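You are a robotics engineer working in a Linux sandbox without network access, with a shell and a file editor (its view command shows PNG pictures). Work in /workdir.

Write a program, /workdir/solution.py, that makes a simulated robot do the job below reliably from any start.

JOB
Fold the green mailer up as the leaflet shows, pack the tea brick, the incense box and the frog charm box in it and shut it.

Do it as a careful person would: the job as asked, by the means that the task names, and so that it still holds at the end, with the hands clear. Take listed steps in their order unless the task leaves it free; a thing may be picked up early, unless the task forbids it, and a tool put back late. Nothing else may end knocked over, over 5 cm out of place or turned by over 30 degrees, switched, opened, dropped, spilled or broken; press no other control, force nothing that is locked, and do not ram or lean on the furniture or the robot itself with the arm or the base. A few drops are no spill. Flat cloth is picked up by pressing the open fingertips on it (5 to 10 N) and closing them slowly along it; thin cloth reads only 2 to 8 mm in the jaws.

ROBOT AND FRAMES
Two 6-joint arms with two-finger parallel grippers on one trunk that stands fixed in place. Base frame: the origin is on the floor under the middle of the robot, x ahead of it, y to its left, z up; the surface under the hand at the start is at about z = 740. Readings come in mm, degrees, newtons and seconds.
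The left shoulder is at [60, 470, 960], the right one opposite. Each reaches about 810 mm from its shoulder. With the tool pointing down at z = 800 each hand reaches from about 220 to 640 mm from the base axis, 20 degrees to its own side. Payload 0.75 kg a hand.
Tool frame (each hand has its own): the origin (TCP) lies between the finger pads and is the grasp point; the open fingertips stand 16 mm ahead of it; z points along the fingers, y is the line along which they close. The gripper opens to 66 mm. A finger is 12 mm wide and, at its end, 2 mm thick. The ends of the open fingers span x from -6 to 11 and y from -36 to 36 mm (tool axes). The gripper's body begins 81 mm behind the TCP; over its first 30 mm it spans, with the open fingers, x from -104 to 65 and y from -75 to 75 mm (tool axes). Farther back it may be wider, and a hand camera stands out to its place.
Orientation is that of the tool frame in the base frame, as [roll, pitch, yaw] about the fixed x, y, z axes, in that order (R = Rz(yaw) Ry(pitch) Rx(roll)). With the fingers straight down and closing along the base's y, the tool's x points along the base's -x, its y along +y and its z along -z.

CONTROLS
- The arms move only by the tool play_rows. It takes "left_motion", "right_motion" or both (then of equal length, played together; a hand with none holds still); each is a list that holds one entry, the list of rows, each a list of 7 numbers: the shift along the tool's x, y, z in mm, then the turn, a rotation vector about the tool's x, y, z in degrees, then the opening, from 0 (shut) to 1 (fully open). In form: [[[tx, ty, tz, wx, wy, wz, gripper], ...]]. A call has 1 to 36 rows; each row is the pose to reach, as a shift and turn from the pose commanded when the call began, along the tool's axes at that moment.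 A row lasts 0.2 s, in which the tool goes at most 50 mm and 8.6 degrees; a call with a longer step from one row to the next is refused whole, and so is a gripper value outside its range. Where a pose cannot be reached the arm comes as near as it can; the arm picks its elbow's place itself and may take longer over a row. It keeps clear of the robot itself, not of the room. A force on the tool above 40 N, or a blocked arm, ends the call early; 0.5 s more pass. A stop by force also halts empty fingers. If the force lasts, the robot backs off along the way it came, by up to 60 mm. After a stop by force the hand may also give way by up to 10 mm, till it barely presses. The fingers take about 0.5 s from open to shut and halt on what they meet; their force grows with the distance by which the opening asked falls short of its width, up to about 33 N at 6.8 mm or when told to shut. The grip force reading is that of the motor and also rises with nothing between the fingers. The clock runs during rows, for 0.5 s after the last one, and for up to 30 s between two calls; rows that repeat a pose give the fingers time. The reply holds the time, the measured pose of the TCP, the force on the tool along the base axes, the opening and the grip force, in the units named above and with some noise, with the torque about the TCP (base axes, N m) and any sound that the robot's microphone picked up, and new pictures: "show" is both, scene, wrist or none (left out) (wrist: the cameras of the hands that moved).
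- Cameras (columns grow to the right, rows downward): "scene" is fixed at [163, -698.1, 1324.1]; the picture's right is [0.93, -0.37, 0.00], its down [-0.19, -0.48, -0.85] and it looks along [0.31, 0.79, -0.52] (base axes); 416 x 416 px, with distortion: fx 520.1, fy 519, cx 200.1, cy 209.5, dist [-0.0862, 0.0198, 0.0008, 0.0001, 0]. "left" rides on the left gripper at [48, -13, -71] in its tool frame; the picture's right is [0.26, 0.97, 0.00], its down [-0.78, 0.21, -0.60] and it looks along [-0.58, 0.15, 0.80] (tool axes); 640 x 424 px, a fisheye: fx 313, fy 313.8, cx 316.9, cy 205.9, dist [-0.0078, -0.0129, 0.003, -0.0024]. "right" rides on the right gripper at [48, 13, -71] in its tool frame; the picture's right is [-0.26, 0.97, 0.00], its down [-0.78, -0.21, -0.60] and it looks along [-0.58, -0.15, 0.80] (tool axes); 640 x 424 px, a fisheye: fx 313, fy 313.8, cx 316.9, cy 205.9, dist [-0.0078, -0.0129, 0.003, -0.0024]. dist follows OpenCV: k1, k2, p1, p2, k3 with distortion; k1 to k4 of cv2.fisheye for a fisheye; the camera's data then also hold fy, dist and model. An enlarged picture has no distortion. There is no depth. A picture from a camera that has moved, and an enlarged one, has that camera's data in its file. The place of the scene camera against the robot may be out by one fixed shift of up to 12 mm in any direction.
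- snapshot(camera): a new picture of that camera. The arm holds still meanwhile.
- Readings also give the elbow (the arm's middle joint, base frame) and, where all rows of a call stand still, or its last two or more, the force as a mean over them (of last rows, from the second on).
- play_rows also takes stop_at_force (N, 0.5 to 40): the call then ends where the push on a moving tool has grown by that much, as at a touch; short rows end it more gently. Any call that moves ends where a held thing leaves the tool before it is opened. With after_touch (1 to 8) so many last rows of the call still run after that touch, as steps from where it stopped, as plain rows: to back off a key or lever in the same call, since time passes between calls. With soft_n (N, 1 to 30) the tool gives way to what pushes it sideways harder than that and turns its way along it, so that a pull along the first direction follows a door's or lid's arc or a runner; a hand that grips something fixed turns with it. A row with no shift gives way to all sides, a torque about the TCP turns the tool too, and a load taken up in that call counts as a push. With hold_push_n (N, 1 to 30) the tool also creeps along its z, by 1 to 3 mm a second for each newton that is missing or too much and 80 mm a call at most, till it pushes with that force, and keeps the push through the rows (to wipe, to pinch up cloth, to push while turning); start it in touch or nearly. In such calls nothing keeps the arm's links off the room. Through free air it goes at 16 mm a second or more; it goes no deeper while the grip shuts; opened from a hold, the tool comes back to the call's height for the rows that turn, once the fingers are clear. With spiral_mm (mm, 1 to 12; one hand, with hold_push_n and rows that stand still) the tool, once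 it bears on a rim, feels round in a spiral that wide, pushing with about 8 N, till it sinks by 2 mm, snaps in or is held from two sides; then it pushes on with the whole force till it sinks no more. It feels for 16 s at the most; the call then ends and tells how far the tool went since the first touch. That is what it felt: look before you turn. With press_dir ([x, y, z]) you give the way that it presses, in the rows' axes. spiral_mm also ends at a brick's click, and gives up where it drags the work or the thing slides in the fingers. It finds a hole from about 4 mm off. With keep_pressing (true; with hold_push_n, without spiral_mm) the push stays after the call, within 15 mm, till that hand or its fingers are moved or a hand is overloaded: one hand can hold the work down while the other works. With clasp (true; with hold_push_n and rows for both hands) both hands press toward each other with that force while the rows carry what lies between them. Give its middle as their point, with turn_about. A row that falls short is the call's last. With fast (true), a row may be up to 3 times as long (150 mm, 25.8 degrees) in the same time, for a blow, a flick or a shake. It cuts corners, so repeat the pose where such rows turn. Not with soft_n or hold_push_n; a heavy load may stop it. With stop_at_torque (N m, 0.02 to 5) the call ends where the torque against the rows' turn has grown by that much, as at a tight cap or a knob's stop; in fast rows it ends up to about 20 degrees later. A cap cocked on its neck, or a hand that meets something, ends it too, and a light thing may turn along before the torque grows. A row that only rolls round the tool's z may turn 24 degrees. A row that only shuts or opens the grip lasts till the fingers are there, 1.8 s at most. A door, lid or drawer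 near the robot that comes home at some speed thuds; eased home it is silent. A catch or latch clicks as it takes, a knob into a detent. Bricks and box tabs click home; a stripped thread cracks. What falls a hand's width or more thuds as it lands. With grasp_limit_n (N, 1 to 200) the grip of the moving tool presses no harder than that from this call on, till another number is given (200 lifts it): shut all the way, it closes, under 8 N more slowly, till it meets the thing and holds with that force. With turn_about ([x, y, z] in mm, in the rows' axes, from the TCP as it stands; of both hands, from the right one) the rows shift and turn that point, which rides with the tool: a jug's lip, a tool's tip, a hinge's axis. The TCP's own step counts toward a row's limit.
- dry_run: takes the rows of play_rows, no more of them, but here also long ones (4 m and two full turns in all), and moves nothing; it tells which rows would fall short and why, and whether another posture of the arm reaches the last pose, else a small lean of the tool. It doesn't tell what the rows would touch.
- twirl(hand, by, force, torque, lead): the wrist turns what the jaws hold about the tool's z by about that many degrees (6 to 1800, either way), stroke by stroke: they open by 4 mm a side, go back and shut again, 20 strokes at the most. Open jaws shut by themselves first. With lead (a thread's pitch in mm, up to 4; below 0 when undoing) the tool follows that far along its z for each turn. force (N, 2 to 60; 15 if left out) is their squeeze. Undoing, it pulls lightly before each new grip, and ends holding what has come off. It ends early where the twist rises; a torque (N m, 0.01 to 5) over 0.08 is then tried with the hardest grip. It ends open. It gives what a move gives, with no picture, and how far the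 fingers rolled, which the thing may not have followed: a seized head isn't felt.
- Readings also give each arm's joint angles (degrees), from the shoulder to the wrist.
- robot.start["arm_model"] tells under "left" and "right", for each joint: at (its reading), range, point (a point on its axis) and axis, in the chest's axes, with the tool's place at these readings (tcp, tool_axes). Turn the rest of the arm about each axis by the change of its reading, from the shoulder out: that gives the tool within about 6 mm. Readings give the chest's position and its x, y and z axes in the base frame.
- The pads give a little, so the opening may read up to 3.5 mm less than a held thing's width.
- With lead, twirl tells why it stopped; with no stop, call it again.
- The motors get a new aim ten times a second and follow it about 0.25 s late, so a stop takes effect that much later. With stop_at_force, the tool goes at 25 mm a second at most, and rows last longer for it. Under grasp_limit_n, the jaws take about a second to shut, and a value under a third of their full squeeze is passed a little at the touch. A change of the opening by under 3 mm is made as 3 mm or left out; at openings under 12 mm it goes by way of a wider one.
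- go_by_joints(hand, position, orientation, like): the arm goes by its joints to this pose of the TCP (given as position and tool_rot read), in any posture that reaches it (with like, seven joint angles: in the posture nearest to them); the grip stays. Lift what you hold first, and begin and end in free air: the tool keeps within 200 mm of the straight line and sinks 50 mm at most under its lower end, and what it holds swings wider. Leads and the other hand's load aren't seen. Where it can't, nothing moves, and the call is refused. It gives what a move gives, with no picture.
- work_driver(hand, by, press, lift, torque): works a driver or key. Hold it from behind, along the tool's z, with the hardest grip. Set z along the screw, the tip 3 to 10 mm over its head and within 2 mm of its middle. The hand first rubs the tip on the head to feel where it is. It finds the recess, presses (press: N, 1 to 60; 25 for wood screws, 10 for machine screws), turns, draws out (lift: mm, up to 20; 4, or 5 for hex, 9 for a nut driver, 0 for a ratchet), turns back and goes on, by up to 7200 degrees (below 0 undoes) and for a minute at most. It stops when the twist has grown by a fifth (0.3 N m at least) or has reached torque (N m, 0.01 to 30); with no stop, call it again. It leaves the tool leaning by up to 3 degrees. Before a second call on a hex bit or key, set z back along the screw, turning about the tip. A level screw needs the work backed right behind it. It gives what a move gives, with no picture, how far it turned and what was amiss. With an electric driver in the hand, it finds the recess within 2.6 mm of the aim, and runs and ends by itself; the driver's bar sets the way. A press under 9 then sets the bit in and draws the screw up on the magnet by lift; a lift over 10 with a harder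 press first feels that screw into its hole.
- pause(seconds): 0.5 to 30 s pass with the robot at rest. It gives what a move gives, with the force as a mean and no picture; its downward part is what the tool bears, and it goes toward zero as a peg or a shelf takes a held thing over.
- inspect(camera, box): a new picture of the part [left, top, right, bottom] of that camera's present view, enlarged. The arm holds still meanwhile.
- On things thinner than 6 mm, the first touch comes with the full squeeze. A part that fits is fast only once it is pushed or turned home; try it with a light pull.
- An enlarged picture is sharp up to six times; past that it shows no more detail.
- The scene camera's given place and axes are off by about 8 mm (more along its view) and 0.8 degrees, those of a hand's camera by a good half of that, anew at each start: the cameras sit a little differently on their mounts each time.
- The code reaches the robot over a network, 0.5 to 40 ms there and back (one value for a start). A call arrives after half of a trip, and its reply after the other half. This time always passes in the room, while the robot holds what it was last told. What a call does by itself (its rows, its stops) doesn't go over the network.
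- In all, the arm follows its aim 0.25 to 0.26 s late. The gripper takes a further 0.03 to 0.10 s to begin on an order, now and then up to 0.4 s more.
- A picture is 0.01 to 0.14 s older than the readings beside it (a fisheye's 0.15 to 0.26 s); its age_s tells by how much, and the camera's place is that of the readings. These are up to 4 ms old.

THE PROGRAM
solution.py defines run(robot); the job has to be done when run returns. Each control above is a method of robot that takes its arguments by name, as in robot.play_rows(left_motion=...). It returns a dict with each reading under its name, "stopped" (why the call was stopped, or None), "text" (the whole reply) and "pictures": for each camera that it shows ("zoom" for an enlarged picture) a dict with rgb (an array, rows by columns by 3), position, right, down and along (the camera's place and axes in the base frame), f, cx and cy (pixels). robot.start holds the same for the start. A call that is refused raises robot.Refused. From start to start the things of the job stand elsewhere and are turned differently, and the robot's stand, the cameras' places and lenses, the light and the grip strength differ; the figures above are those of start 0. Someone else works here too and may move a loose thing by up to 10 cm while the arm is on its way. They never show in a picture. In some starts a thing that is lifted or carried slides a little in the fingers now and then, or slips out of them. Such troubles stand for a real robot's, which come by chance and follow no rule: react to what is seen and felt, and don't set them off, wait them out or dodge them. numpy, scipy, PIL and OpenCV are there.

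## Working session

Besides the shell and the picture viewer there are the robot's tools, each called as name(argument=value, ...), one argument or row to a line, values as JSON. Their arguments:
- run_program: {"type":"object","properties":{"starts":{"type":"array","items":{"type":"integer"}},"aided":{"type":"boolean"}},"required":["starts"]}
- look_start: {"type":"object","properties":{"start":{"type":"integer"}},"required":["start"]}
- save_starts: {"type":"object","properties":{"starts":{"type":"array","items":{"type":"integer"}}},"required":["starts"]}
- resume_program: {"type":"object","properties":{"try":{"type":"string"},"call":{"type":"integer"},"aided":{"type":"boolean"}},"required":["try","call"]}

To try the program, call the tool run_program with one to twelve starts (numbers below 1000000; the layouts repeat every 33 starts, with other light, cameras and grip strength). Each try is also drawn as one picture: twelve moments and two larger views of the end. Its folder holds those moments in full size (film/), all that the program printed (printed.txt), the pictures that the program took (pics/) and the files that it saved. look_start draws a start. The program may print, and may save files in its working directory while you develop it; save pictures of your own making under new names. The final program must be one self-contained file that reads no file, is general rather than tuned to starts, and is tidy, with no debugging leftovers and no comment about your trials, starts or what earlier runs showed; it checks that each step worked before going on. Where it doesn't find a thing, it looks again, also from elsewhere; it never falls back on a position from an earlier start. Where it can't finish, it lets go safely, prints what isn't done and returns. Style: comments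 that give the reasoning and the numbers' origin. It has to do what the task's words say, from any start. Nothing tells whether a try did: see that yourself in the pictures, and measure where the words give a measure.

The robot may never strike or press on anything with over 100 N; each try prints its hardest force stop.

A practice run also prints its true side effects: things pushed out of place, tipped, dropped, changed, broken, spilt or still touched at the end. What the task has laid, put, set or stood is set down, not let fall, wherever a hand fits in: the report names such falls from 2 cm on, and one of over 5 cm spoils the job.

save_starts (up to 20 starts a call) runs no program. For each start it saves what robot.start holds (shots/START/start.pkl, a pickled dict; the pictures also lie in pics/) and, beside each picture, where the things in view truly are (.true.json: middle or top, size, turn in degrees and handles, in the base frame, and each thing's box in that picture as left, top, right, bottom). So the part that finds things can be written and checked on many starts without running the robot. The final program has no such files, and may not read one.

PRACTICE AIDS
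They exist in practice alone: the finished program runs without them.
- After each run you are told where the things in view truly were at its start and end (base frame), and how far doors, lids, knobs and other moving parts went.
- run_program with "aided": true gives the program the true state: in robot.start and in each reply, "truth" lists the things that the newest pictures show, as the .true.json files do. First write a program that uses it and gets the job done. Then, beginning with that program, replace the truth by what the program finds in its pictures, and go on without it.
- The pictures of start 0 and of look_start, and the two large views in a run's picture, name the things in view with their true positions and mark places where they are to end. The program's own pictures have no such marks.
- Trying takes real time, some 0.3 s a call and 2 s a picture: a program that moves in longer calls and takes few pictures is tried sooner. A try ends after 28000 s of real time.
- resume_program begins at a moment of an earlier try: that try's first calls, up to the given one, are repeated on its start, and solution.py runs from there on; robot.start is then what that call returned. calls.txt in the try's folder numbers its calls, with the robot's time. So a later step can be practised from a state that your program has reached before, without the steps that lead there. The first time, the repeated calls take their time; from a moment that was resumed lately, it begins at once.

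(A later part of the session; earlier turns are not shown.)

```bash
cd /workdir/src && cat e_move.py f_job.py
```

```text
# ---------------------------------------------------------------------------------------------------------------
# Moving the hands

class Pose:
    """A hand's pose in the mailer's frame: the point midway between the fingertips, the tool's axes, the opening
    (0 to 1) and the force that the hand is to exert."""

    def __init__(self, at, axes, grip=0., push=NONE):
        self.at, self.axes, self.grip, self.push = np.array(at, float), axes, grip, np.array(push, float)

    def moved(self, step=NONE, **changes):
        return Pose(**{**vars(self), 'at': self.at + step, **changes})

    def turned(self, point, vector):
        spin = turn(vector)
        return Pose(point + spin @ (self.at - point), spin @ self.axes, self.grip, self.push)


def finger_at(point, axes, toward, grip=1., push=NONE):
    """The pose that puts the end of one finger's pad at `point`: the finger that the other lies `toward` from."""
    return Pose(point + axes[:, 1] * np.sign(axes[:, 1] @ toward) * 33 * grip, axes, grip, push)


class Hands:
    """Moves the two hands. Poses are written for the left hand and side; face(-1) mirrors them for the right."""

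    PARK = vec(5, -25, 125, 0, 75, 0)  # joints: folded up high over the arm's own side
    PACE = vec(2.2, 2.2, 1.6, .9, 1, .8) / 6  # rows per degree of each joint: about 25 mm a row at the hand

    def __init__(self, robot):
        self.robot = robot
        self.arms = {1: Arm(robot.start, 'left'), -1: Arm(robot.start, 'right')}
        self.mailer, self.things, self.locked = None, {}, set()  # locked: the sides whose tabs have clicked
        self.station = None  # where the mailer is to lie for the step at hand
        self.clicks, self.stirred = 0, True  # clicks heard so far; whether a hand has moved since the last look
        self.items = [Item('tea brick', 75, 46, 17), Item('incense box', 70, 36, 16), Item('frog charm box', 48, 44, 17)]
        self.face(1)

    def face(self, side):
        self.side, self.mirror = side, np.diag([1., side, 1.])
        self.own, self.other = self.arms[side], self.arms[-side]

    def call(self, control, **arguments):
        reply = getattr(self.robot, control)(**arguments)
        for arm in self.arms.values():
            arm.read(reply)
        self.clicks += bool(re.search('heard:.*click', reply['text']))
        self.stirred |= control != 'snapshot'
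        return reply

    def photo(self, arm):
        picture = developed(self.call('snapshot', camera=arm.name)['pictures'][arm.name])
        return arm, arm.q.copy(), picture

    @property
    def frame(self):
        return rz(self.mailer.yaw) @ self.mirror

    def to_base(self, pose):
        axes = self.frame @ pose.axes @ self.mirror
        return self.mailer.origin + self.frame @ pose.at - axes @ TIP, axes

    def pose_of(self, arm, q):
        tcp, axes = arm.pose(q)
        return Pose(self.frame.T @ (tcp + axes @ TIP - self.mailer.origin), self.frame.T @ axes @ self.mirror,
                    arm.grip, self.frame.T @ arm.push)

    def where(self, arm):
        return self.pose_of(arm, arm.q)

    def aim(self, arm):
        return self.pose_of(arm, arm.goal)

    def by_joints(self, arm, q):
        tcp, axes = arm.chain(q)[:2]
        self.call('go_by_joints', hand=arm.name, position=tcp.tolist(), like=np.insert(q, 2, 0).tolist(),
                  orientation=Rotation.from_matrix(axes).as_euler('xyz', degrees=True).tolist())
        arm.sent = q

    def anchor(self, arm, q=None):
        """Rows count from the pose last commanded, which is unknown at first and after a stop. A move by joints
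        makes it known: to the command q, or else to where the arm stands."""
        if q is None:
            arm.goal, arm.push = arm.q.copy(), NONE
        try:
            self.by_joints(arm, arm.command(arm.q, 0) if q is None else q)
        except self.robot.Refused:
            arm.sent = arm.command(arm.q, 0)

    def track(self, arm, poses, speed=15, spin=5, q=None):
        """Rows (joints, opening, force) along straight lines through the poses, from the arm's goal or from q."""
        last, q = (self.aim(arm), arm.goal) if q is None else (poses[0], q)
        rows = []
        for pose in poses:
            change = turn_of(last.axes.T @ pose.axes)
            for k in steps(0, 1, 1 / max(1, norm(pose.at - last.at) / speed, norm(change) / spin)):
                between = Pose(last.at + k * (pose.at - last.at), last.axes @ turn(k * change))
                nearby = [p for p in arm.postures(*self.to_base(between)) if np.abs(p - q).max() < 45]
                if not nearby:
                    raise Trouble(f'the {arm.name} hand cannot reach {between.at.round()}')
                q = nearby[0]
                rows.append((q, last.grip + k * (pose.grip - last.grip),
                             self.frame @ (last.push + k * (pose.push - last.push))))
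            last = pose
        return rows

    def play(self, tracks, slips=True, **options):
        """Plays rows for one or both arms ({arm: rows}), after checking that the hands miss each other."""
        count = max(map(len, tracks.values())) + 3  # the last rows let the arms settle
        tracks = {arm: rows + rows[-1:] * (count - len(rows)) for arm, rows in tracks.items()}
        for k in range(count - 3):
            states = [tracks[arm][k] if arm in tracks else (arm.goal, arm.grip) for arm in self.arms.values()]
            left, right = [(*arm.pose(state[0]), state[1]) for arm, state in zip(self.arms.values(), states)]
            if hand_distance(*left, hand_points(*right)) < 3:
                raise Trouble('the hands would meet')
        commands = {}
        for arm, rows in tracks.items():
            commands[arm], since, heading, still = [(arm.sent, arm.grip)], arm.goal.copy(), np.zeros(6), 0
            for q, grip, arm.push in rows:
                # Friction opposes the way that each joint goes. At rest it fades, and a lead kept up against it
                # would turn into some 10 N on whatever the hand touches.
                still = still + 1 if np.allclose(q, arm.goal, atol=1e-3) else 0
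                went = np.abs(q - since) > .05
                heading[went], since[went], arm.goal = np.sign(q - since)[went], q[went], q
                heading *= still < 2
                commands[arm].append((arm.command(q, heading), grip))
        # A row may go 50 mm and 8.6 degrees; longer ones are split, for both arms alike.
        rows = {arm: [] for arm in tracks}
        for k in range(count):
            ends = [(*arm.chain(c[k][0])[:2], *arm.chain(c[k + 1][0])[:2]) for arm, c in commands.items()]
            parts = max(1, *(max(norm(b - a) / 45, norm(turn_of(m.T @ n)) / 8) for a, m, b, n in ends))
            for arm, c in commands.items():
                rows[arm] += [(c[k][0] + s * (c[k + 1][0] - c[k][0]), c[k + 1][1]) for s in steps(0, 1, 1 / parts)]
        first, count = 0, len(rows[arm])
        while first < count:
            motions = {}
            for arm in rows:
                start, axes = arm.chain(arm.sent)[:2]
                motion = []
                for arm.sent, arm.grip in rows[arm][first:first + 36]:
                    tcp, tool = arm.chain(arm.sent)[:2]
                    motion.append(np.r_[axes.T @ (tcp - start), turn_of(axes.T @ tool), np.clip(arm.grip, 0, 1)].tolist())
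                motions[arm.name + '_motion'] = [motion]
            try:
                reply = self.call('play_rows', **motions, **options)
            except self.robot.Refused as refusal:
                reply = {'stopped': str(refusal), 'text': ''}
            slipped = re.search(r'row (\d+).*held thing left', reply['text'])
            first += int(slipped[1]) if slipped else 36
            if slipped and slips:
                # Card that gives way between the fingers counts as a lost grasp, which slackens both arms.
                first = min(first, count - 1)
                for arm in sorted(self.arms.values(), key=lambda arm: arm in rows):
                    self.anchor(arm, rows[arm][first - 1][0] if arm in rows else arm.sent)
            elif reply['stopped'] or 'short' in reply['text']:
                for arm in self.arms.values():
                    self.anchor(arm)
                    arm.grip = 0 if arm.load else arm.gap / 66
                raise Trouble(f'a move was cut short: {reply["stopped"] or "out of reach"}')

    def go(self, arm, *poses, speed=15, spin=5, **options):
        self.play({arm: self.track(arm, poses, speed, spin)}, **options)

    def go_both(self, own, other, speed=15, spin=5):
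        self.play({arm: self.track(arm, poses, speed, spin) for arm, poses in ((self.own, own), (self.other, other))})

    def obstacles(self, arm, without=()):
        """Points on all that the arm has to miss: the mailer, the other things and the other arm."""
        other = self.arms[-arm.sign]
        elbow, wrist = other.chain(other.goal)[2][2:4]
        clouds = [hand_points(*other.pose(other.goal), other.grip), *self.things.values()]
        clouds += [np.linspace(elbow, wrist, 15) + 30 * way for way in (X, -X, UP, -UP)]
        return np.vstack(clouds + ([self.mailer.cloud(without)] if self.mailer else []))

    def room(self, arm, q, grip, cloud):
        """The hand's distance from the nearest obstacle, from the table and from what surrounds the work."""
        tcp, axes = arm.pose(q)
        points = hand_points(tcp, axes, grip)
        return min(hand_distance(tcp, axes, grip, cloud), deck_distance(points) - 8, points[:, 2].min() - TABLE,
                   leaflet_distance(points) + 15, clutter_distance(points) + 15)

    def route(self, arm, goal, grips):
        """Joints, a row apart, that lead to the goal through free air. Two trees of ways are grown from the two ends
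        toward random postures till they meet; then corners are cut. Only near a tight end may the way be tight."""
        cloud, ends, dice = self.obstacles(arm), (arm.goal, goal), np.random.default_rng(0)
        rooms = [self.room(arm, end, grip, cloud) for end, grip in zip(ends, grips)]

        def rows_apart(a, b):
            return np.abs((b - a) * self.PACE).max(-1)

        def leg(a, b):
            """The part of the straight way that is free, and whether that is all of it."""
            way = [a + k * (b - a) for k in steps(0, 1, 1 / max(rows_apart(a, b), 1))]
            for k, q in enumerate(way):
                spans = [rows_apart(q, end) for end in ends]
                need = min(25, *(room - .3 * min(abs(room), 25) + 2.5 * max(span - 1, 0) for room, span in zip(rooms, spans)))
                grip = grips[np.argmin(spans)] if min(spans) < 3 else max(grips)
                if arm.margin(q) < 1 or q[2] - arm.kink < 15 or self.room(arm, q, grip, cloud) < need:
                    return way[:k], False
            return way, True

        def grow(tree, target):
            way = tree[np.argmin(rows_apart(np.array([way[-1] for way in tree]), target))]
            more, whole = leg(way[-1], target)
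            tree += [way + more[:k + 1] for k in range(len(more))]
            return way + more, whole

        trees = [[[end]] for end in ends]
        for k in range(600):
            near = (ends[k % 2], self.PARK)[k % 6 > 3]
            first, _ = grow(trees[k % 2], near + dice.normal(size=6) * (k > 1) * dice.uniform(1, 12) / self.PACE)
            second, met = grow(trees[1 - k % 2], first[-1])
            if met:
                rest, way = (first + second[-2::-1])[::1 - 2 * (k % 2)], [arm.goal]
                while len(rest) > 1:
                    cuts = ((n, *leg(rest[0], rest[n])) for n in range(len(rest) - 1, 1, -2))
                    n, more, _ = next((cut for cut in cuts if cut[2]), (1, rest[1:2], True))
                    way, rest = way + more, rest[n:]
                return way[1:]
        raise Trouble(f'no free way for the {arm.name} hand')

    def swing(self, arm, q, grip):
        """Goes to the joints q through free air."""
        if np.allclose(arm.goal, q) and arm.grip == grip:
            return
        way, jump = self.route(arm, q, (arm.grip, grip)), False
        grips = np.interp(range(len(way)), (min(2, len(way) / 2 - 2), max(len(way) - 4, len(way) / 2 - 1)), (arm.grip, grip))
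        # Rows cannot take the wrist through its stretched posture, so those parts are done by joints.
        for stretched, part in itertools.groupby(zip(way, grips, [NONE] * len(way)), key=lambda row: abs(row[0][4]) < 15):
            part = list(part)
            if jump:
                self.by_joints(arm, part[0][0])
                arm.goal = part[0][0]
            if not stretched:
                self.play({arm: part})
            jump = stretched

    def rehearse(self, arm, poses):
        """The best posture for a stroke: degrees to spare along it, and its rows."""
        best = (0, None)
        for q in arm.postures(*self.to_base(poses[0])):
            try:
                rows = self.track(arm, poses, 25, 10, q)
            except Trouble:
                continue
            best = max(best, (min(arm.ease(row[0]) for row in rows), rows), key=lambda option: option[0])
        return best

    def approach(self, arm, poses):
        """Goes to the first of the poses, in the posture that suits the whole stroke."""
        ease, rows = self.rehearse(arm, poses)
        if ease < 15:
            raise Trouble(f'the {arm.name} hand cannot make its stroke')
        self.swing(arm, rows[0][0], poses[0].grip)

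    def park(self, arm):
        self.swing(arm, self.PARK, arm.grip)

    def sweep(self, arm, poses):
        """Points on all that the hand passes through in a stroke."""
        rows = self.rehearse(arm, poses)[1]
        if not rows:
            raise Trouble(f'the {arm.name} hand cannot make its stroke')
        points = np.vstack([hand_points(*arm.pose(q), grip) for q, grip, _ in rows])
        return points[np.unique(np.floor(points / 11), axis=0, return_index=True)[1]]

    def free_poses(self, arm, points, hand, card):
        """Poses of the shut hand on any of the points, the best first: easy, upright, and well clear of the clouds
        of the other hand (the robot itself refuses to come within some 20 mm) and of the card."""
        options = []
        for yaw, lean, way in itertools.product(range(0, 360, 30), (0, 12, 24, 34, 42), range(0, 360, 30)):
            axes = upright(yaw, lean * cos(way), lean * sin(way))
            for rank, point in enumerate(points if lean or not way else []):
                pose = Pose(vec(*point, CARD)[:3], axes)
                at = self.to_base(pose)
                ease = max(map(arm.ease, arm.postures(*at)), default=0)
                body = BODY_POINTS @ at[1].T + at[0]
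                if min(ease, deck_distance(body), leaflet_distance(body) + 20, body[:, 2].min() - TABLE) < 22:
                    continue
                room = min(hand_distance(*at, 0, card), 16)
                room = min(room, hand_distance(*at, 0, hand) - 14) if room > 1 else 0
                if room > 1 and hand_distance(*at, 0, hand) > 19:
                    options.append((room + .2 * min(ease, 40) - .1 * lean - 2 * rank, pose))
        return [pose for _, pose in sorted(options, key=lambda option: -option[0])]

# ---------------------------------------------------------------------------------------------------------------
# The job

class Job(Hands):
    # Joints from which a hand sees the blank. They differ as much as they can, so that the views tell the
    # errors of the arm's joints apart from those of the camera's mount.
    SURVEY = [(45, 5, 100, 0, 65, -20), (69, 39, 59, -36, 85, -112), (39, 54, 42, 9, 90, -144), (26, 30, 98, 51, 77, -43),
              (28, 1, 142, 70, 54, -42), (38, 21, 128, 149, 30, 75), (74, 45, 58, -13, 85, 76), (60, 5, 95, 0, 75, 40)]
    # From here a hand sees the whole mailer past its open fingers, and is out of the other's way.
    WATCH = (14, 5, 120, 66, 67, 18)
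    # From these it sees its own half of the table.
    SEARCH = [(42, -26, 120, -4, 51, 129), (30, 17, 74, 6, 101, 11), (23, 20, 47, 34, 90, 120)]

    def survey(self):
        """Looks at the flat blank from many postures, which places it and calibrates both arms against it."""
        for arm in self.arms.values():
            self.anchor(arm)
        self.park(self.arms[-1])
        for _ in range(3):
            views = []
            for arm in self.arms.values():
                for q in self.SURVEY + [self.SEARCH[0], self.WATCH]:
                    self.swing(arm, vec(*q), 1)
                    views.append(self.photo(arm))
                self.park(arm)
            mailer, _ = search_blank([arm.camera(picture, q) for arm, q, picture in views])
            mailer, agreeing = fit_arms(views, mailer)
            if agreeing >= 6:
                self.mailer = mailer
                return views
        raise Trouble('the flat mailer was not found')
```

```bash
cd /workdir/src && cat g_fold.py
```

```text
    # -- Helpers for all steps. Panels are named as for the left side: 1 is the own side, -1 the other.

    def key(self, name):
        return name if isinstance(name, str) else (name[0], name[1] * self.side)

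    def fold(self, *names):
        return sum(self.mailer.folds[self.key(name)] for name in names)

    def shaped(self, shape):
        return self.mailer.changed({self.key(name): fold for name, fold in shape.items()})

    def expect(self, shape):
        self.mailer = self.shaped(shape)

    def placed(self, name, changes=()):
        return folded({**{panel: self.fold(panel) for panel in PANELS}, **dict(changes)})[name]

    def spot(self, name, point, changes=()):
        """Where a point of the flat blank's panel is, with the given creases changed."""
        axes, shift = self.placed(name, changes)
        return axes @ point + shift

    def riding(self, name, pose, changes=()):
        """A pose given against the flat blank's panel, carried along with it."""
        axes, shift = self.placed(name, changes)
        return Pose(axes @ pose.at + shift, axes @ pose.axes, pose.grip, axes @ pose.push)

    def standing(self, without=()):
        """Points on whatever stands up from the table, save the named panels and items."""
        cloud = np.vstack([self.mailer.cloud([self.key(name) for name in without]),
                           *(points for name, points in self.things.items() if name not in without)])
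        return cloud[cloud[:, 2] > TABLE + 8]

    def is_free(self, arm, stroke, need=6):
        """Whether the arm can make the stroke at ease, and without touching anything that stands."""
        ease, rows = self.rehearse(arm, stroke)
        cloud = self.obstacles(arm)
        cloud = cloud[cloud[:, 2] > TABLE + 8]
        return ease > 15 and all(hand_distance(*arm.pose(q), grip, cloud) > need for q, grip, _ in rows)

    def clearance(self, arm, stroke, cloud, avoid=np.zeros((0, 3))):
        """The least room in a stroke: at the joints, from deck, leaflet and table, from the cloud, and from the
        space that the other hand needs. Each is counted so that 15 is just enough."""
        room, rows = self.rehearse(arm, stroke)
        if room < 16:
            return room - 100
        for q, grip, _ in rows[::2]:
            at = arm.pose(q)
            points = hand_points(*at, grip)
            room = min(room, deck_distance(points) + 5, leaflet_distance(points) + 30,
                       points[-len(BODY_POINTS):, 2].min() - TABLE + 10,
                       hand_distance(*at, grip, cloud) + 12, hand_distance(*at, grip, avoid) - 8)
        return room

    def choose(self, arm, strokes, without=PANELS, avoid=np.zeros((0, 3))):
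        """Of the strokes {(look, lean aside, ...): parts}, the one that leaves the arm most room. It may touch the
        panels in `without`."""
        cloud = self.standing(without)
        scores = {stance: min(self.clearance(arm, sum(parts, []), cloud, avoid), 32) - abs(stance[1]) / 5
                  for stance, parts in strokes.items()}
        self.report('choose', max(scores, key=scores.get), max(scores.values()))
        return strokes[max(scores, key=scores.get)]

    def lift_off(self, arm, step=None):
        """Takes the force off, then the hand away: back along its fingers, unless told otherwise."""
        pose = self.aim(arm).moved(push=NONE)
        step = -50 * pose.axes[:, 2] if step is None else step
        self.go(arm, pose)
        self.go(arm, pose.moved(step / 5), pose.moved(step), speed=10)

    def let_go(self, arm):
        held = self.aim(arm).moved(push=NONE)
        if arm.gap > 1:
            self.go(arm, held, held, *[held.moved(grip=max(arm.grip, .45))] * 3, grasp_limit_n=200)
        self.lift_off(arm)

    def stand_back(self, arm):
        self.swing(arm, vec(*self.WATCH), 1)

    def hands_off(self):
        for arm in self.arms.values():
            if arm.push.any():
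                self.let_go(arm)
        for arm in self.arms.values():
            self.stand_back(arm)

    def press(self, arm, force):
        """Leans on what lies under the hand."""
        arm.goal = arm.q.copy()
        self.play({arm: [(arm.goal, arm.grip, -k * force * UP) for k in (.5, 1)]})
        if abs(arm.force[2] - force) > 4:
            self.play({arm: [(arm.goal, arm.grip, arm.push + np.clip(arm.force[2] - force, -8, 8) * UP)]})
        self.report('press', (self.frame.T @ arm.force).round())

    def check_hold(self):
        """A hand that takes hold drags the mailer a little; more than that means that it has missed."""
        was = self.mailer
        self.locate()
        if norm(self.mailer.origin - was.origin) > 15 or abs(wrap(self.mailer.yaw - was.yaw)) > 8:
            raise Trouble('the mailer is not where it was')

    def pin(self, points, stroke, shapes=(), force=24, stay=False):
        """The other hand pins the blank to the table, at one of the points where it is clear of the own hand's
        stroke and of the shapes that the card will take."""
        card = np.vstack([self.standing(), *(self.shaped(shape).cloud() for shape in shapes)])
        spot = self.mailer.origin + self.frame @ vec(*points[0], CARD)[:3]
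        card = card[(card[:, 2] > TABLE + 8) & (np.linalg.norm(card - spot, axis=1) > 14)]
        hand, held = self.sweep(self.own, stroke), self.aim(self.other)
        if held.push.any() and any(norm(held.at[:2] - point[:2]) < 12 for point in points):
            if hand_distance(*self.to_base(held), 0, card) > 6 and hand_distance(*self.to_base(held), 0, hand) > 22:
                return
        for arm in self.arms.values():
            if arm.push.any():
                self.let_go(arm)
        if not stay:
            self.stand_back(self.own)
        for pose in self.free_poses(self.other, points, hand, card)[:40]:
            down = [pose.moved(-height * pose.axes[:, 2]) for height in (50, 12, 0)]
            if self.is_free(self.other, down[:2], 1):
                self.report('pin', pose.at, pose.axes[:, 2], hand_distance(*self.to_base(pose), 0, card))
                self.approach(self.other, down)
                self.go(self.other, down[1], speed=10)
                self.go(self.other, down[2], speed=2)
                self.press(self.other, force)
                return None if stay else self.check_hold()
        raise Trouble('no place to hold the blank')

    def slide(self, x, y, yaw):
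        """Both hands press on the blank and slide it to a new place."""
        self.hands_off()
        self.face(1)
        step, spin = self.frame.T @ (vec(x, y, TABLE) - self.mailer.origin), wrap(yaw - self.mailer.yaw)
        shares = np.r_[0, steps(0, 1, 1 / max(norm(step) / 8, abs(spin) / 2.5, 1))]
        flat, strokes = self.fold('back') < 5, []
        for arm in (self.own, self.other):
            if flat:
                places = [(along, 115, CARD) for along in (0, 40, 85, 170)]
            elif arm.sign in self.locked:
                places = [(0, 85, 70)]
            else:
                places = [(0, out, CARD) for out in (175, 150, 50, 10) if out < SIDE or self.fold(*(
                    (name, arm.sign) for name, _ in SIDE_CREASES)) < 5]
            options, cloud = [], self.obstacles(arm)
            cloud = cloud[cloud[:, 2] > TABLE + 8]
            for (along, out, height), look, lean, ahead in itertools.product(places, range(0, 360, 30), (0, 12, 24), (0, -12)):
                axes = upright(look, ahead, lean * arm.sign)
                stroke = [Pose(rz(spin * k) @ vec(along, out * arm.sign, height + 1) + step * k,
                               rz(-self.mailer.yaw if flat else spin * k) @ axes) for k in shares]
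                moments = [self.to_base(stroke[k]) for k in (0, len(stroke) // 2, -1)]
                room = min(28, *(max(map(arm.ease, arm.postures(*at)), default=0) for at in moments))
                if room > 15:
                    # The blank may overhang the table's near edge, so it is pressed only where it is sure to lie.
                    room = min(room, hand_distance(*moments[0], 0, cloud[cloud[:, 2] > TABLE + height]) + 12,
                               *(min(deck_distance(hand_points(*at, 0)), at[0][0] - TABLE_EDGE + 5) for at in moments))
                if room > 15:
                    options.append((room - along / 100 + out / 100 + flat * lean / 10, stroke))
            for _, stroke in sorted(options, key=lambda option: -option[0]):
                path = [stroke[0].moved(-60 * stroke[0].axes[:, 2]), *stroke]
                if self.rehearse(arm, path)[0] > 15 and self.is_free(arm, [path[0], path[1].moved(8 * UP)], 3):
                    break
            else:
                raise Trouble('the blank lies out of reach')
            self.report('slide', stroke[0].at, stroke[0].axes[:, 2])
            strokes.append(stroke)
            self.approach(arm, path)
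        self.go_both(*([s[0].moved(-9 * s[0].axes[:, 2])] for s in strokes), speed=10)
        self.go_both(*([s[0].moved(-2 * UP), s[0].moved(push=-13 * UP)] for s in strokes), speed=2)
        # The table's friction would hold the soft arms back: it is fed forward.
        self.go_both(*([b.moved(push=arm.push + 5 * (b.at - a.at) / max(norm(b.at - a.at), 1)) for a, b in zip(s, s[1:])]
                       for s, arm in zip(strokes, self.arms.values())))
        self.peek('slid')
        self.go_both(*([s[-1].moved(push=-6 * UP), s[-1], s[-1], s[-1].moved(-60 * s[-1].axes[:, 2])] for s in strokes), speed=8)
        self.mailer = self.mailer.changed({'x': x, 'y': y, 'yaw': yaw})

    # -- Raising panels that lie flat

    def rim(self, flap, angle, height=0.):
        """The flap's edge, on its outer face, with the creases bent by `angle` in all."""
        return self.spot(flap.panel, vec(*flap.edge, height), dict.fromkeys(flap.creases, angle / len(flap.creases)))

    def scoop(self, flap, top, hold, preload):
        """Lifts a flap that lies flat. One finger is set on the table beside its cut edge, and the jaws press it
        against that edge with a limited force, so that friction carries the edge up."""
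        arm, way, first = self.own, flap.way, max(self.fold(*flap.creases), 0)

        def rise(angle):
            return self.rim(flap, angle, CARD / 2) - self.rim(flap, first, CARD / 2)

        beside = self.rim(flap, first) * (1, 1, 0) + 7 * way
        path = [60 * UP, NONE, rise(top / 2), rise(top), rise(top) + 40 * UP]
        stroke, = self.choose(arm, {stance: [[finger_at(beside + step, flap.tool(stance, 10), -way) for step in path]]
                                    for stance in STANCES})
        self.pin(hold, stroke, force=26)
        self.approach(arm, stroke)
        self.go(arm, stroke[1].moved(12 * UP), speed=10)
        self.go(arm, stroke[1].moved(-UP), speed=2)
        self.press(arm, 8)
        # The leaning jaw climbs as it closes, and would slip off the top of the edge: it is kept pressed down.
        holder, start = self.aim(self.other), self.aim(arm).moved(grip=0)
        touch = min(3, .4 * preload)
        self.go(arm, *[start.moved(push=-10 * UP - touch * way * k) for k in (0, 0, 0, .5, 1, 1, 1)], grasp_limit_n=touch)
        if arm.gap < 30:
            raise Trouble('the finger missed the edge')
        start = start.moved(-(66 - arm.gap) / 2 * sin(10) * UP)
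        # The table holds the blank with only a quarter of the holder's force, so the holder pushes back.
        self.go(self.other, holder.moved(push=holder.push + .6 * preload * way))
        self.go(arm, *[start.moved(push=-10 * UP - preload * way * k) for k in (.5, .75, 1, 1)], grasp_limit_n=.5 * preload)
        self.peek('loaded')
        lever = norm(rise(first + 60))
        angles = first + np.cumsum(np.minimum(np.arange(60) / 2, 4)) * 57.3 / lever  # a gentle start, then 4 mm a row
        self.go(arm, *(start.moved(rise(a), push=min((a - first) / 4, preload / 5) * flap.along(a + 90) - preload * flap.along(.6 * a))
                       for a in [*angles[angles < top], top]))
        self.peek('up')
        self.go_both([self.aim(arm).moved(push=NONE, grip=1)] * 3, [holder])
        self.go(arm, stroke[-1], speed=10, grasp_limit_n=200)
        self.expect(dict.fromkeys(flap.creases, set_after(top) / len(flap.creases)))

    def behind(self, flap, look, angle, lean, depth, grip):
        """A finger behind the flap, its tip `depth` past the edge. Till the flap leans away from the finger, its
        edge bears on the finger's face: the pad, or with the jaws shut the flank, which tapers by 25 degrees."""
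        face = 90 - lean + (0 if grip else 25)
        tip = self.rim(flap, angle) - depth * flap.along(max(face, angle))
        tip[2] = max(tip[2], 6)
        return finger_at(tip, flap.tool(look, lean), -flap.way, grip)

    def cam(self, flap, stance, angles, leans, depth, grip):
        """Poses that take a raised flap through the angles by its edge. `leans` pairs angles with the hand's lean."""
        poses = [self.behind(flap, stance, a, np.interp(a, *leans), depth, grip) for a in angles]
        start = poses[0].moved(10 * flap.way)
        return [start.moved(50 * UP), start, *poses]

    def arc(self, flap, stance, keys, grip=0):
        """Poses of a fingertip on a flap's outer face, through keys of distance from the crease, angle and lean."""
        crease = PANELS[flap.creases[0]][2]
        hinge = vec(*flap.edge, CARD / 2) * (1 - np.abs(flap.way)) + crease * flap.way
        keys = np.array(keys, float)
        keys = [keys[0]] + [a + k * (b - a) for a, b in zip(keys, keys[1:]) for k in steps(0, 1, 5 / max(abs(b - a)[1], 5))]
        return [finger_at(hinge + radius * flap.along(angle) + 2.5 * flap.along(angle - 90), flap.tool(stance, lean),
                          -flap.way, grip) for radius, angle, lean in keys]

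    def push_over(self, flap, hold, stances, stroke_for, forces=()):
        """Bends a wall over with the stroke, in the stance that suits it best, pressing it down before the way back."""
        there, back = self.choose(self.own, {stance: stroke_for(stance) for stance in stances})
        self.pin(hold, there + back, [dict.fromkeys(flap.creases, a) for a in steps(0, 165 if forces else 90, 15)])
        self.approach(self.own, there + back)
        self.go(self.own, *there, speed=12)
        self.peek('there')
        for force in forces:
            self.go(self.own, *[there[-1].moved(push=-k * force * UP) for k in (.8, 1, 1)])
            self.peek(force)
        self.go(self.own, *back, speed=12)
        self.expect(dict.fromkeys(flap.creases, 85))

    def lift_by(self, flap, crease, top, holds, last_lean):
        """Pinches a raised flap and pulls the panels that it hangs on up by it, about `crease`."""
        arm, first = self.own, self.fold(*flap.creases) - 10
        bent = {name: 80 / len(flap.creases) for name in flap.creases}
        parent, _, distance, _ = PANELS[flap.creases[0]]
        joint = vec(*flap.edge, CARD / 2) * (1 - np.abs(flap.way)) + distance * flap.way
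        grasp = self.spot(flap.panel, vec(*flap.edge, CARD / 2) - 24 * flap.way, bent) - self.spot(parent, joint)
        angles = [self.fold(crease), *steps(self.fold(crease), top, 5)]
        shapes = [{crease: a, **{name: max(80 - a, 0) / len(flap.creases) for name in flap.creases}} for a in angles]

        def strokes(stance):
            grab = self.cam(flap, stance, [first, *steps(first, 80, 4)], [(30, 80), (22, 10)], 24, .7)
            pull = []
            for shape in shapes:
                lean = np.interp(shape[crease], (0, top / 2, top), (10, 5, last_lean))
                spin = turn(np.cross(UP, flap.way) * (lean - 10))
                pull.append(Pose(self.spot(parent, joint, shape) + spin @ grasp, flap.tool(stance, lean)))
            return grab, pull
        grab, pull = self.choose(arm, {stance: strokes(stance) for stance in STANCES})
        self.pin(holds[0], grab)
        self.approach(arm, grab + pull)
        self.go(arm, *grab[1:], speed=10)
        self.peek('cam')
        self.go(arm, *[finger_at(pull[0].at + 1.5 * flap.way, pull[0].axes, -flap.way, g) for g in (.6, .5, .4, .3, .2, .1, 0, 0)])
        self.expect(bent)
        self.peek('pinched')
        self.pin(holds[1], pull, shapes[::3], stay=True)
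        self.go(arm, *pull, speed=12)
        self.peek('pulled')
        rest = pull[int(len(pull) * .6)]
        self.go(arm, *pull[:int(len(pull) * .6):-1], rest, rest.moved(grip=.8), rest.moved(grip=.8))
        self.go(arm, rest.moved(60 * UP, grip=.8))
        self.expect({**dict.fromkeys(flap.creases, set_after(80)), crease: set_after(top)})

    # -- The front and back walls and their ears

    def raise_back(self):
        flap = Flap(['back'], 'back', (LID, -35))
        over = [(56, min(self.fold('back') - 5, 70), 62), (56, 75, 56), (56, 100, 35), (58, 135, 10), (59, 158, 0)]

        def stroke(stance):
            poses = self.arc(flap, stance, over)
            away = [poses[0].moved(vec(90, 0, 30)), poses[0].moved(vec(40, 0, 0))]
            return away + poses, poses[::-1] + away[::-1]
        self.push_over(flap, [(0, -145), (0, -152)], itertools.product((0, 45, -45, 90, -90, 112, -112), (0, 12, 24, 34)), stroke, (16, 23, 29))

    def raise_front(self):
        flap = Flap(['front'], 'front', (-117.8, -55))
        first = self.fold('front') - 10

        def stroke(stance):
            leans = [(60, 110, 135, 165), (12, 18, 28, 35)]
            lift = self.cam(flap, stance, [first, *steps(first, first + 12, 2), *steps(first + 12, 100, 4)], leans, 14, 1)
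            over = [(54, 104, 18), (57, 135, 28), (58, 158, 35)]
            back = self.arc(flap, stance, over[::-1] + [(54, 70, 18)], .45)
            return lift + self.arc(flap, stance, over, .45), back + [back[-1].moved(60 * UP)]
        self.push_over(flap, [(0, -145), (10, -152)], STANCES, stroke, (16, 23, 29))

    def fold_ear(self, wall, top):
        """Sweeps an ear in with the shut hand, which lies well over to pass under the lid's wing. The push ends low
        on the ear, where it has little leverage to bend the wall back."""
        arm, ear, way = self.own, (wall + ' ear', 1), PANELS[wall][1][0]
        first = min(self.fold(ear) - 25, -35)

        def stroke(look, leans, headings):
            poses = []
            for angle in [first, *steps(first, top, 6)]:
                shape = {ear: angle, wall: np.interp(angle, (-10, 50, 100, 150), (self.fold(wall), 85, 78, 68))}
                point = vec(way * (WALL + np.interp(angle, (80, 140), (27, 15))), EAR + 33, -2)
                axes = upright(look, 0, np.interp(angle, (60, top), leans))
                poses.append(Pose(self.spot(ear, point, shape), rz(way * np.interp(angle, (0, 70, top), headings)) @ axes))
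            leave = poses[:-int((top - 65) / 6):-1]
            return [poses[0].moved(-60 * poses[0].axes[:, 2]), *poses], leave + [leave[-1].moved(vec(0, 40, 40))]
        ends = {'back': [((55, 55), (-25, 5, 30)), ((55, 55), (-15, 10, 35))],
                'front': [((45, 35), (-8, 5, 25)), ((40, 25), (0, 15, 35))]}[wall]
        push, leave = self.choose(arm, {(look, 0, *end): stroke(look, *end) for look in range(0, 360, 30) for end in ends},
                                  ['front', 'back', ear])
        self.pin(BASE_POINTS + [(0, -125)], push + leave)
        self.approach(arm, push + leave)
        self.go(arm, *push, speed=10)
        self.peek('in')
        self.go(arm, *leave)
        self.expect({ear: set_after(top), wall: min(self.fold(wall), 70)})

    def stand_back_wall(self):
        """Folding the ears has bent the back wall out again: a push on the lid's wing stands it up."""
        first = self.fold('back') - 12

        def stroke(stance):
            axes = rz(-28) @ upright(stance[0], 0, 60 + stance[1] / 2)
            poses = [Pose(self.spot(('wing', 1), vec(WALL + 112, 116, -2), {'back': a}), axes) for a in [first, *steps(first, 96, 4)]]
            return [poses[0].moved(-50 * axes[:, 2]), *poses], [poses[-6], poses[-6].moved(-50 * axes[:, 2])]
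        self.push_over(Flap(['back'], 'back', (LID, 0)), BASE_POINTS + [(0, -125)], itertools.product(range(0, 360, 30), ASIDE), stroke)

    # -- The side walls

    def hold_front(self, avoid, depth=17, force=10):
        """The other hand pinches the front wall, stands it upright and bears down on it, which holds the whole box."""
        arm, first = self.other, self.fold('front')

        def stroke(look, aside):
            # As far out as the finger's flank, which widens by 25 degrees, still misses the side wall.
            y = -74 - depth * sin(aside) / cos(aside) + (3 + .47 * depth / cos(aside)) / cos(aside)

            def at(angle, grip=0.):
                pose = Pose((-117.8 + depth, y, CARD / 2), ry(-90) @ upright(look, 0, aside), grip)
                return self.riding('front', pose, {'front': angle})
            enter = at(first, .45)
            return [enter.moved(-45 * enter.axes[:, 2]), enter, at(first), at(first)], [at(a) for a in [first, *steps(first, 91, 3)]]
        strokes = {(look, 0, aside): stroke(look, aside) for look in (90, -90) for aside in (-25, -33, -40, -46)}
        enter, pull = self.choose(arm, strokes, ['front'], avoid)
        self.approach(arm, enter + pull)
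        self.go(arm, *enter, speed=10)
        self.go(arm, *pull, *[pull[-1].moved(push=-force * UP)] * 2, speed=4)
        self.expect({'front': 91})
        self.peek('front held')
        self.check_hold()

    def roll_strokes(self):
        """Poses in which a finger stands the side up, and those in which the inner finger then takes the inner wall
        down into the box while the outer one comes in behind the side wall."""
        def pose(side, curl, reach, clear):
            top, lean = min(.9 * curl, 80), np.interp(side + curl, (90, 140, 195, 235), (10, 20, 20, 0))
            point = self.spot(('inner', 1), vec(0, INNER + reach, -1.5), zip(SIDE_CREASES, (side, top, curl - top)))
            outside = self.spot(('side', 1), vec(0, TOP, -clear), {('side', 1): side})
            grip = np.clip((outside - point)[1] / cos(lean) / 66, 0, 1)
            return finger_at(point, turn(-12 * Y) @ upright(180, 0, lean), Y, grip)
        first, curl = self.fold(('side', 1)) - 5, self.fold(*SIDE_CREASES[1:])
        sides = [first, *steps(first, 90, 5)]
        if curl < 75:
            # The push is close to the fold, where it bends the fold least. It begins with the flank on the panel's end.
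            rise = [pose(a, np.interp(a, (first, 70), (curl, 62)), 10, 12) for a in sides]
            rise = [rise[0].moved(vec(0, 42, 75)), rise[0].moved(vec(0, 42, 0)), *rise]
            rise += [pose(90, 62 + 16 * k, 10 + 10 * k, 12) for k in (.3, .7, 1)] + [pose(90, 80, 22, c) for c in (8, 4, 1.5)]
            curl = 80
        else:
            # An inner wall that already points down would jam on the ears, so the outer finger does the lifting.
            folds = [self.spot(('side', 1), vec(0, TOP - np.interp(a, (55, 90), (2, 12)), -1.5), {('side', 1): a}) for a in sides]
            rise, curl = [finger_at(fold, pose(90, 90, 0, 0).axes, -Y) for fold in folds], 100
            rise = [rise[0].moved(vec(0, 14, 50)), rise[0].moved(12 * Y), *rise]
        return rise, [pose(90, a, np.interp(a, (80, 115, 180), (22, 36, 44)), 1.5) for a in steps(curl, 176, 5)]

    def roll_side(self):
        """Rolls the inner wall over, squeezes it to the side wall and presses both down till the tab clicks."""
        arm, clicks = self.own, self.clicks
        if not self.other.push.any() or self.aim(self.other).at[2] < 30:
            self.hands_off()
            self.locate()
            rise, roll = self.roll_strokes()
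            self.hold_front(self.sweep(arm, rise + roll + [roll[-1].moved(90 * UP, grip=.5)]), force=14)
        rise, roll = self.roll_strokes()
        self.approach(arm, rise + roll)
        self.go(arm, *rise[:-6], speed=10)
        self.peek('stood')
        self.go(arm, *rise[-6:], speed=10)
        self.peek('caught')
        for k in range(0, len(roll), 6):
            self.go(arm, *roll[k:k + 6], speed=10)
            self.peek('over')
        clamp = roll[-1].moved(grip=0)
        self.go(arm, *[clamp] * 4, grasp_limit_n=15)
        self.peek('squeezed')
        self.go(arm, *(clamp.moved(push=-force * UP) for force in (10, 18, 24, 28, 28)))
        self.peek('down')
        closed = arm.gap < 10.5  # two thicknesses of card with an ear between them
        self.go(arm, clamp, clamp)
        self.go(arm, *(clamp.moved(grip=grip) for grip in (.2, .3, .4, .5, .5)), grasp_limit_n=200)
        self.lift_off(arm, 90 * UP)
        self.expect(dict(zip(SIDE_CREASES, (90, 78, 102))))
        self.check_hold()
        if self.fold(*SIDE_CREASES[1:]) < 165:
            return
        top = Pose((0, 83, 70), turn(-12 * Y) @ upright(180, 0, 8))
        self.approach(arm, [top.moved(40 * UP), top])
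        self.go(arm, top.moved(10 * UP))
        self.go(arm, top, speed=2)
        for force in (12, 21, 27):
            self.go(arm, *[top.moved(push=-force * UP)] * 2)
            self.peek(force)
            if force > 20 and self.clicks > clicks:
                break
        self.lift_off(arm)
        self.report('side', closed, self.clicks - clicks)
        if self.clicks > clicks:
            self.locked.add(self.side)
            self.expect(dict.fromkeys([*SIDE_CREASES, 'front', 'back', ('front ear', 1), ('back ear', 1)], 90))
            self.let_go(self.other)
```

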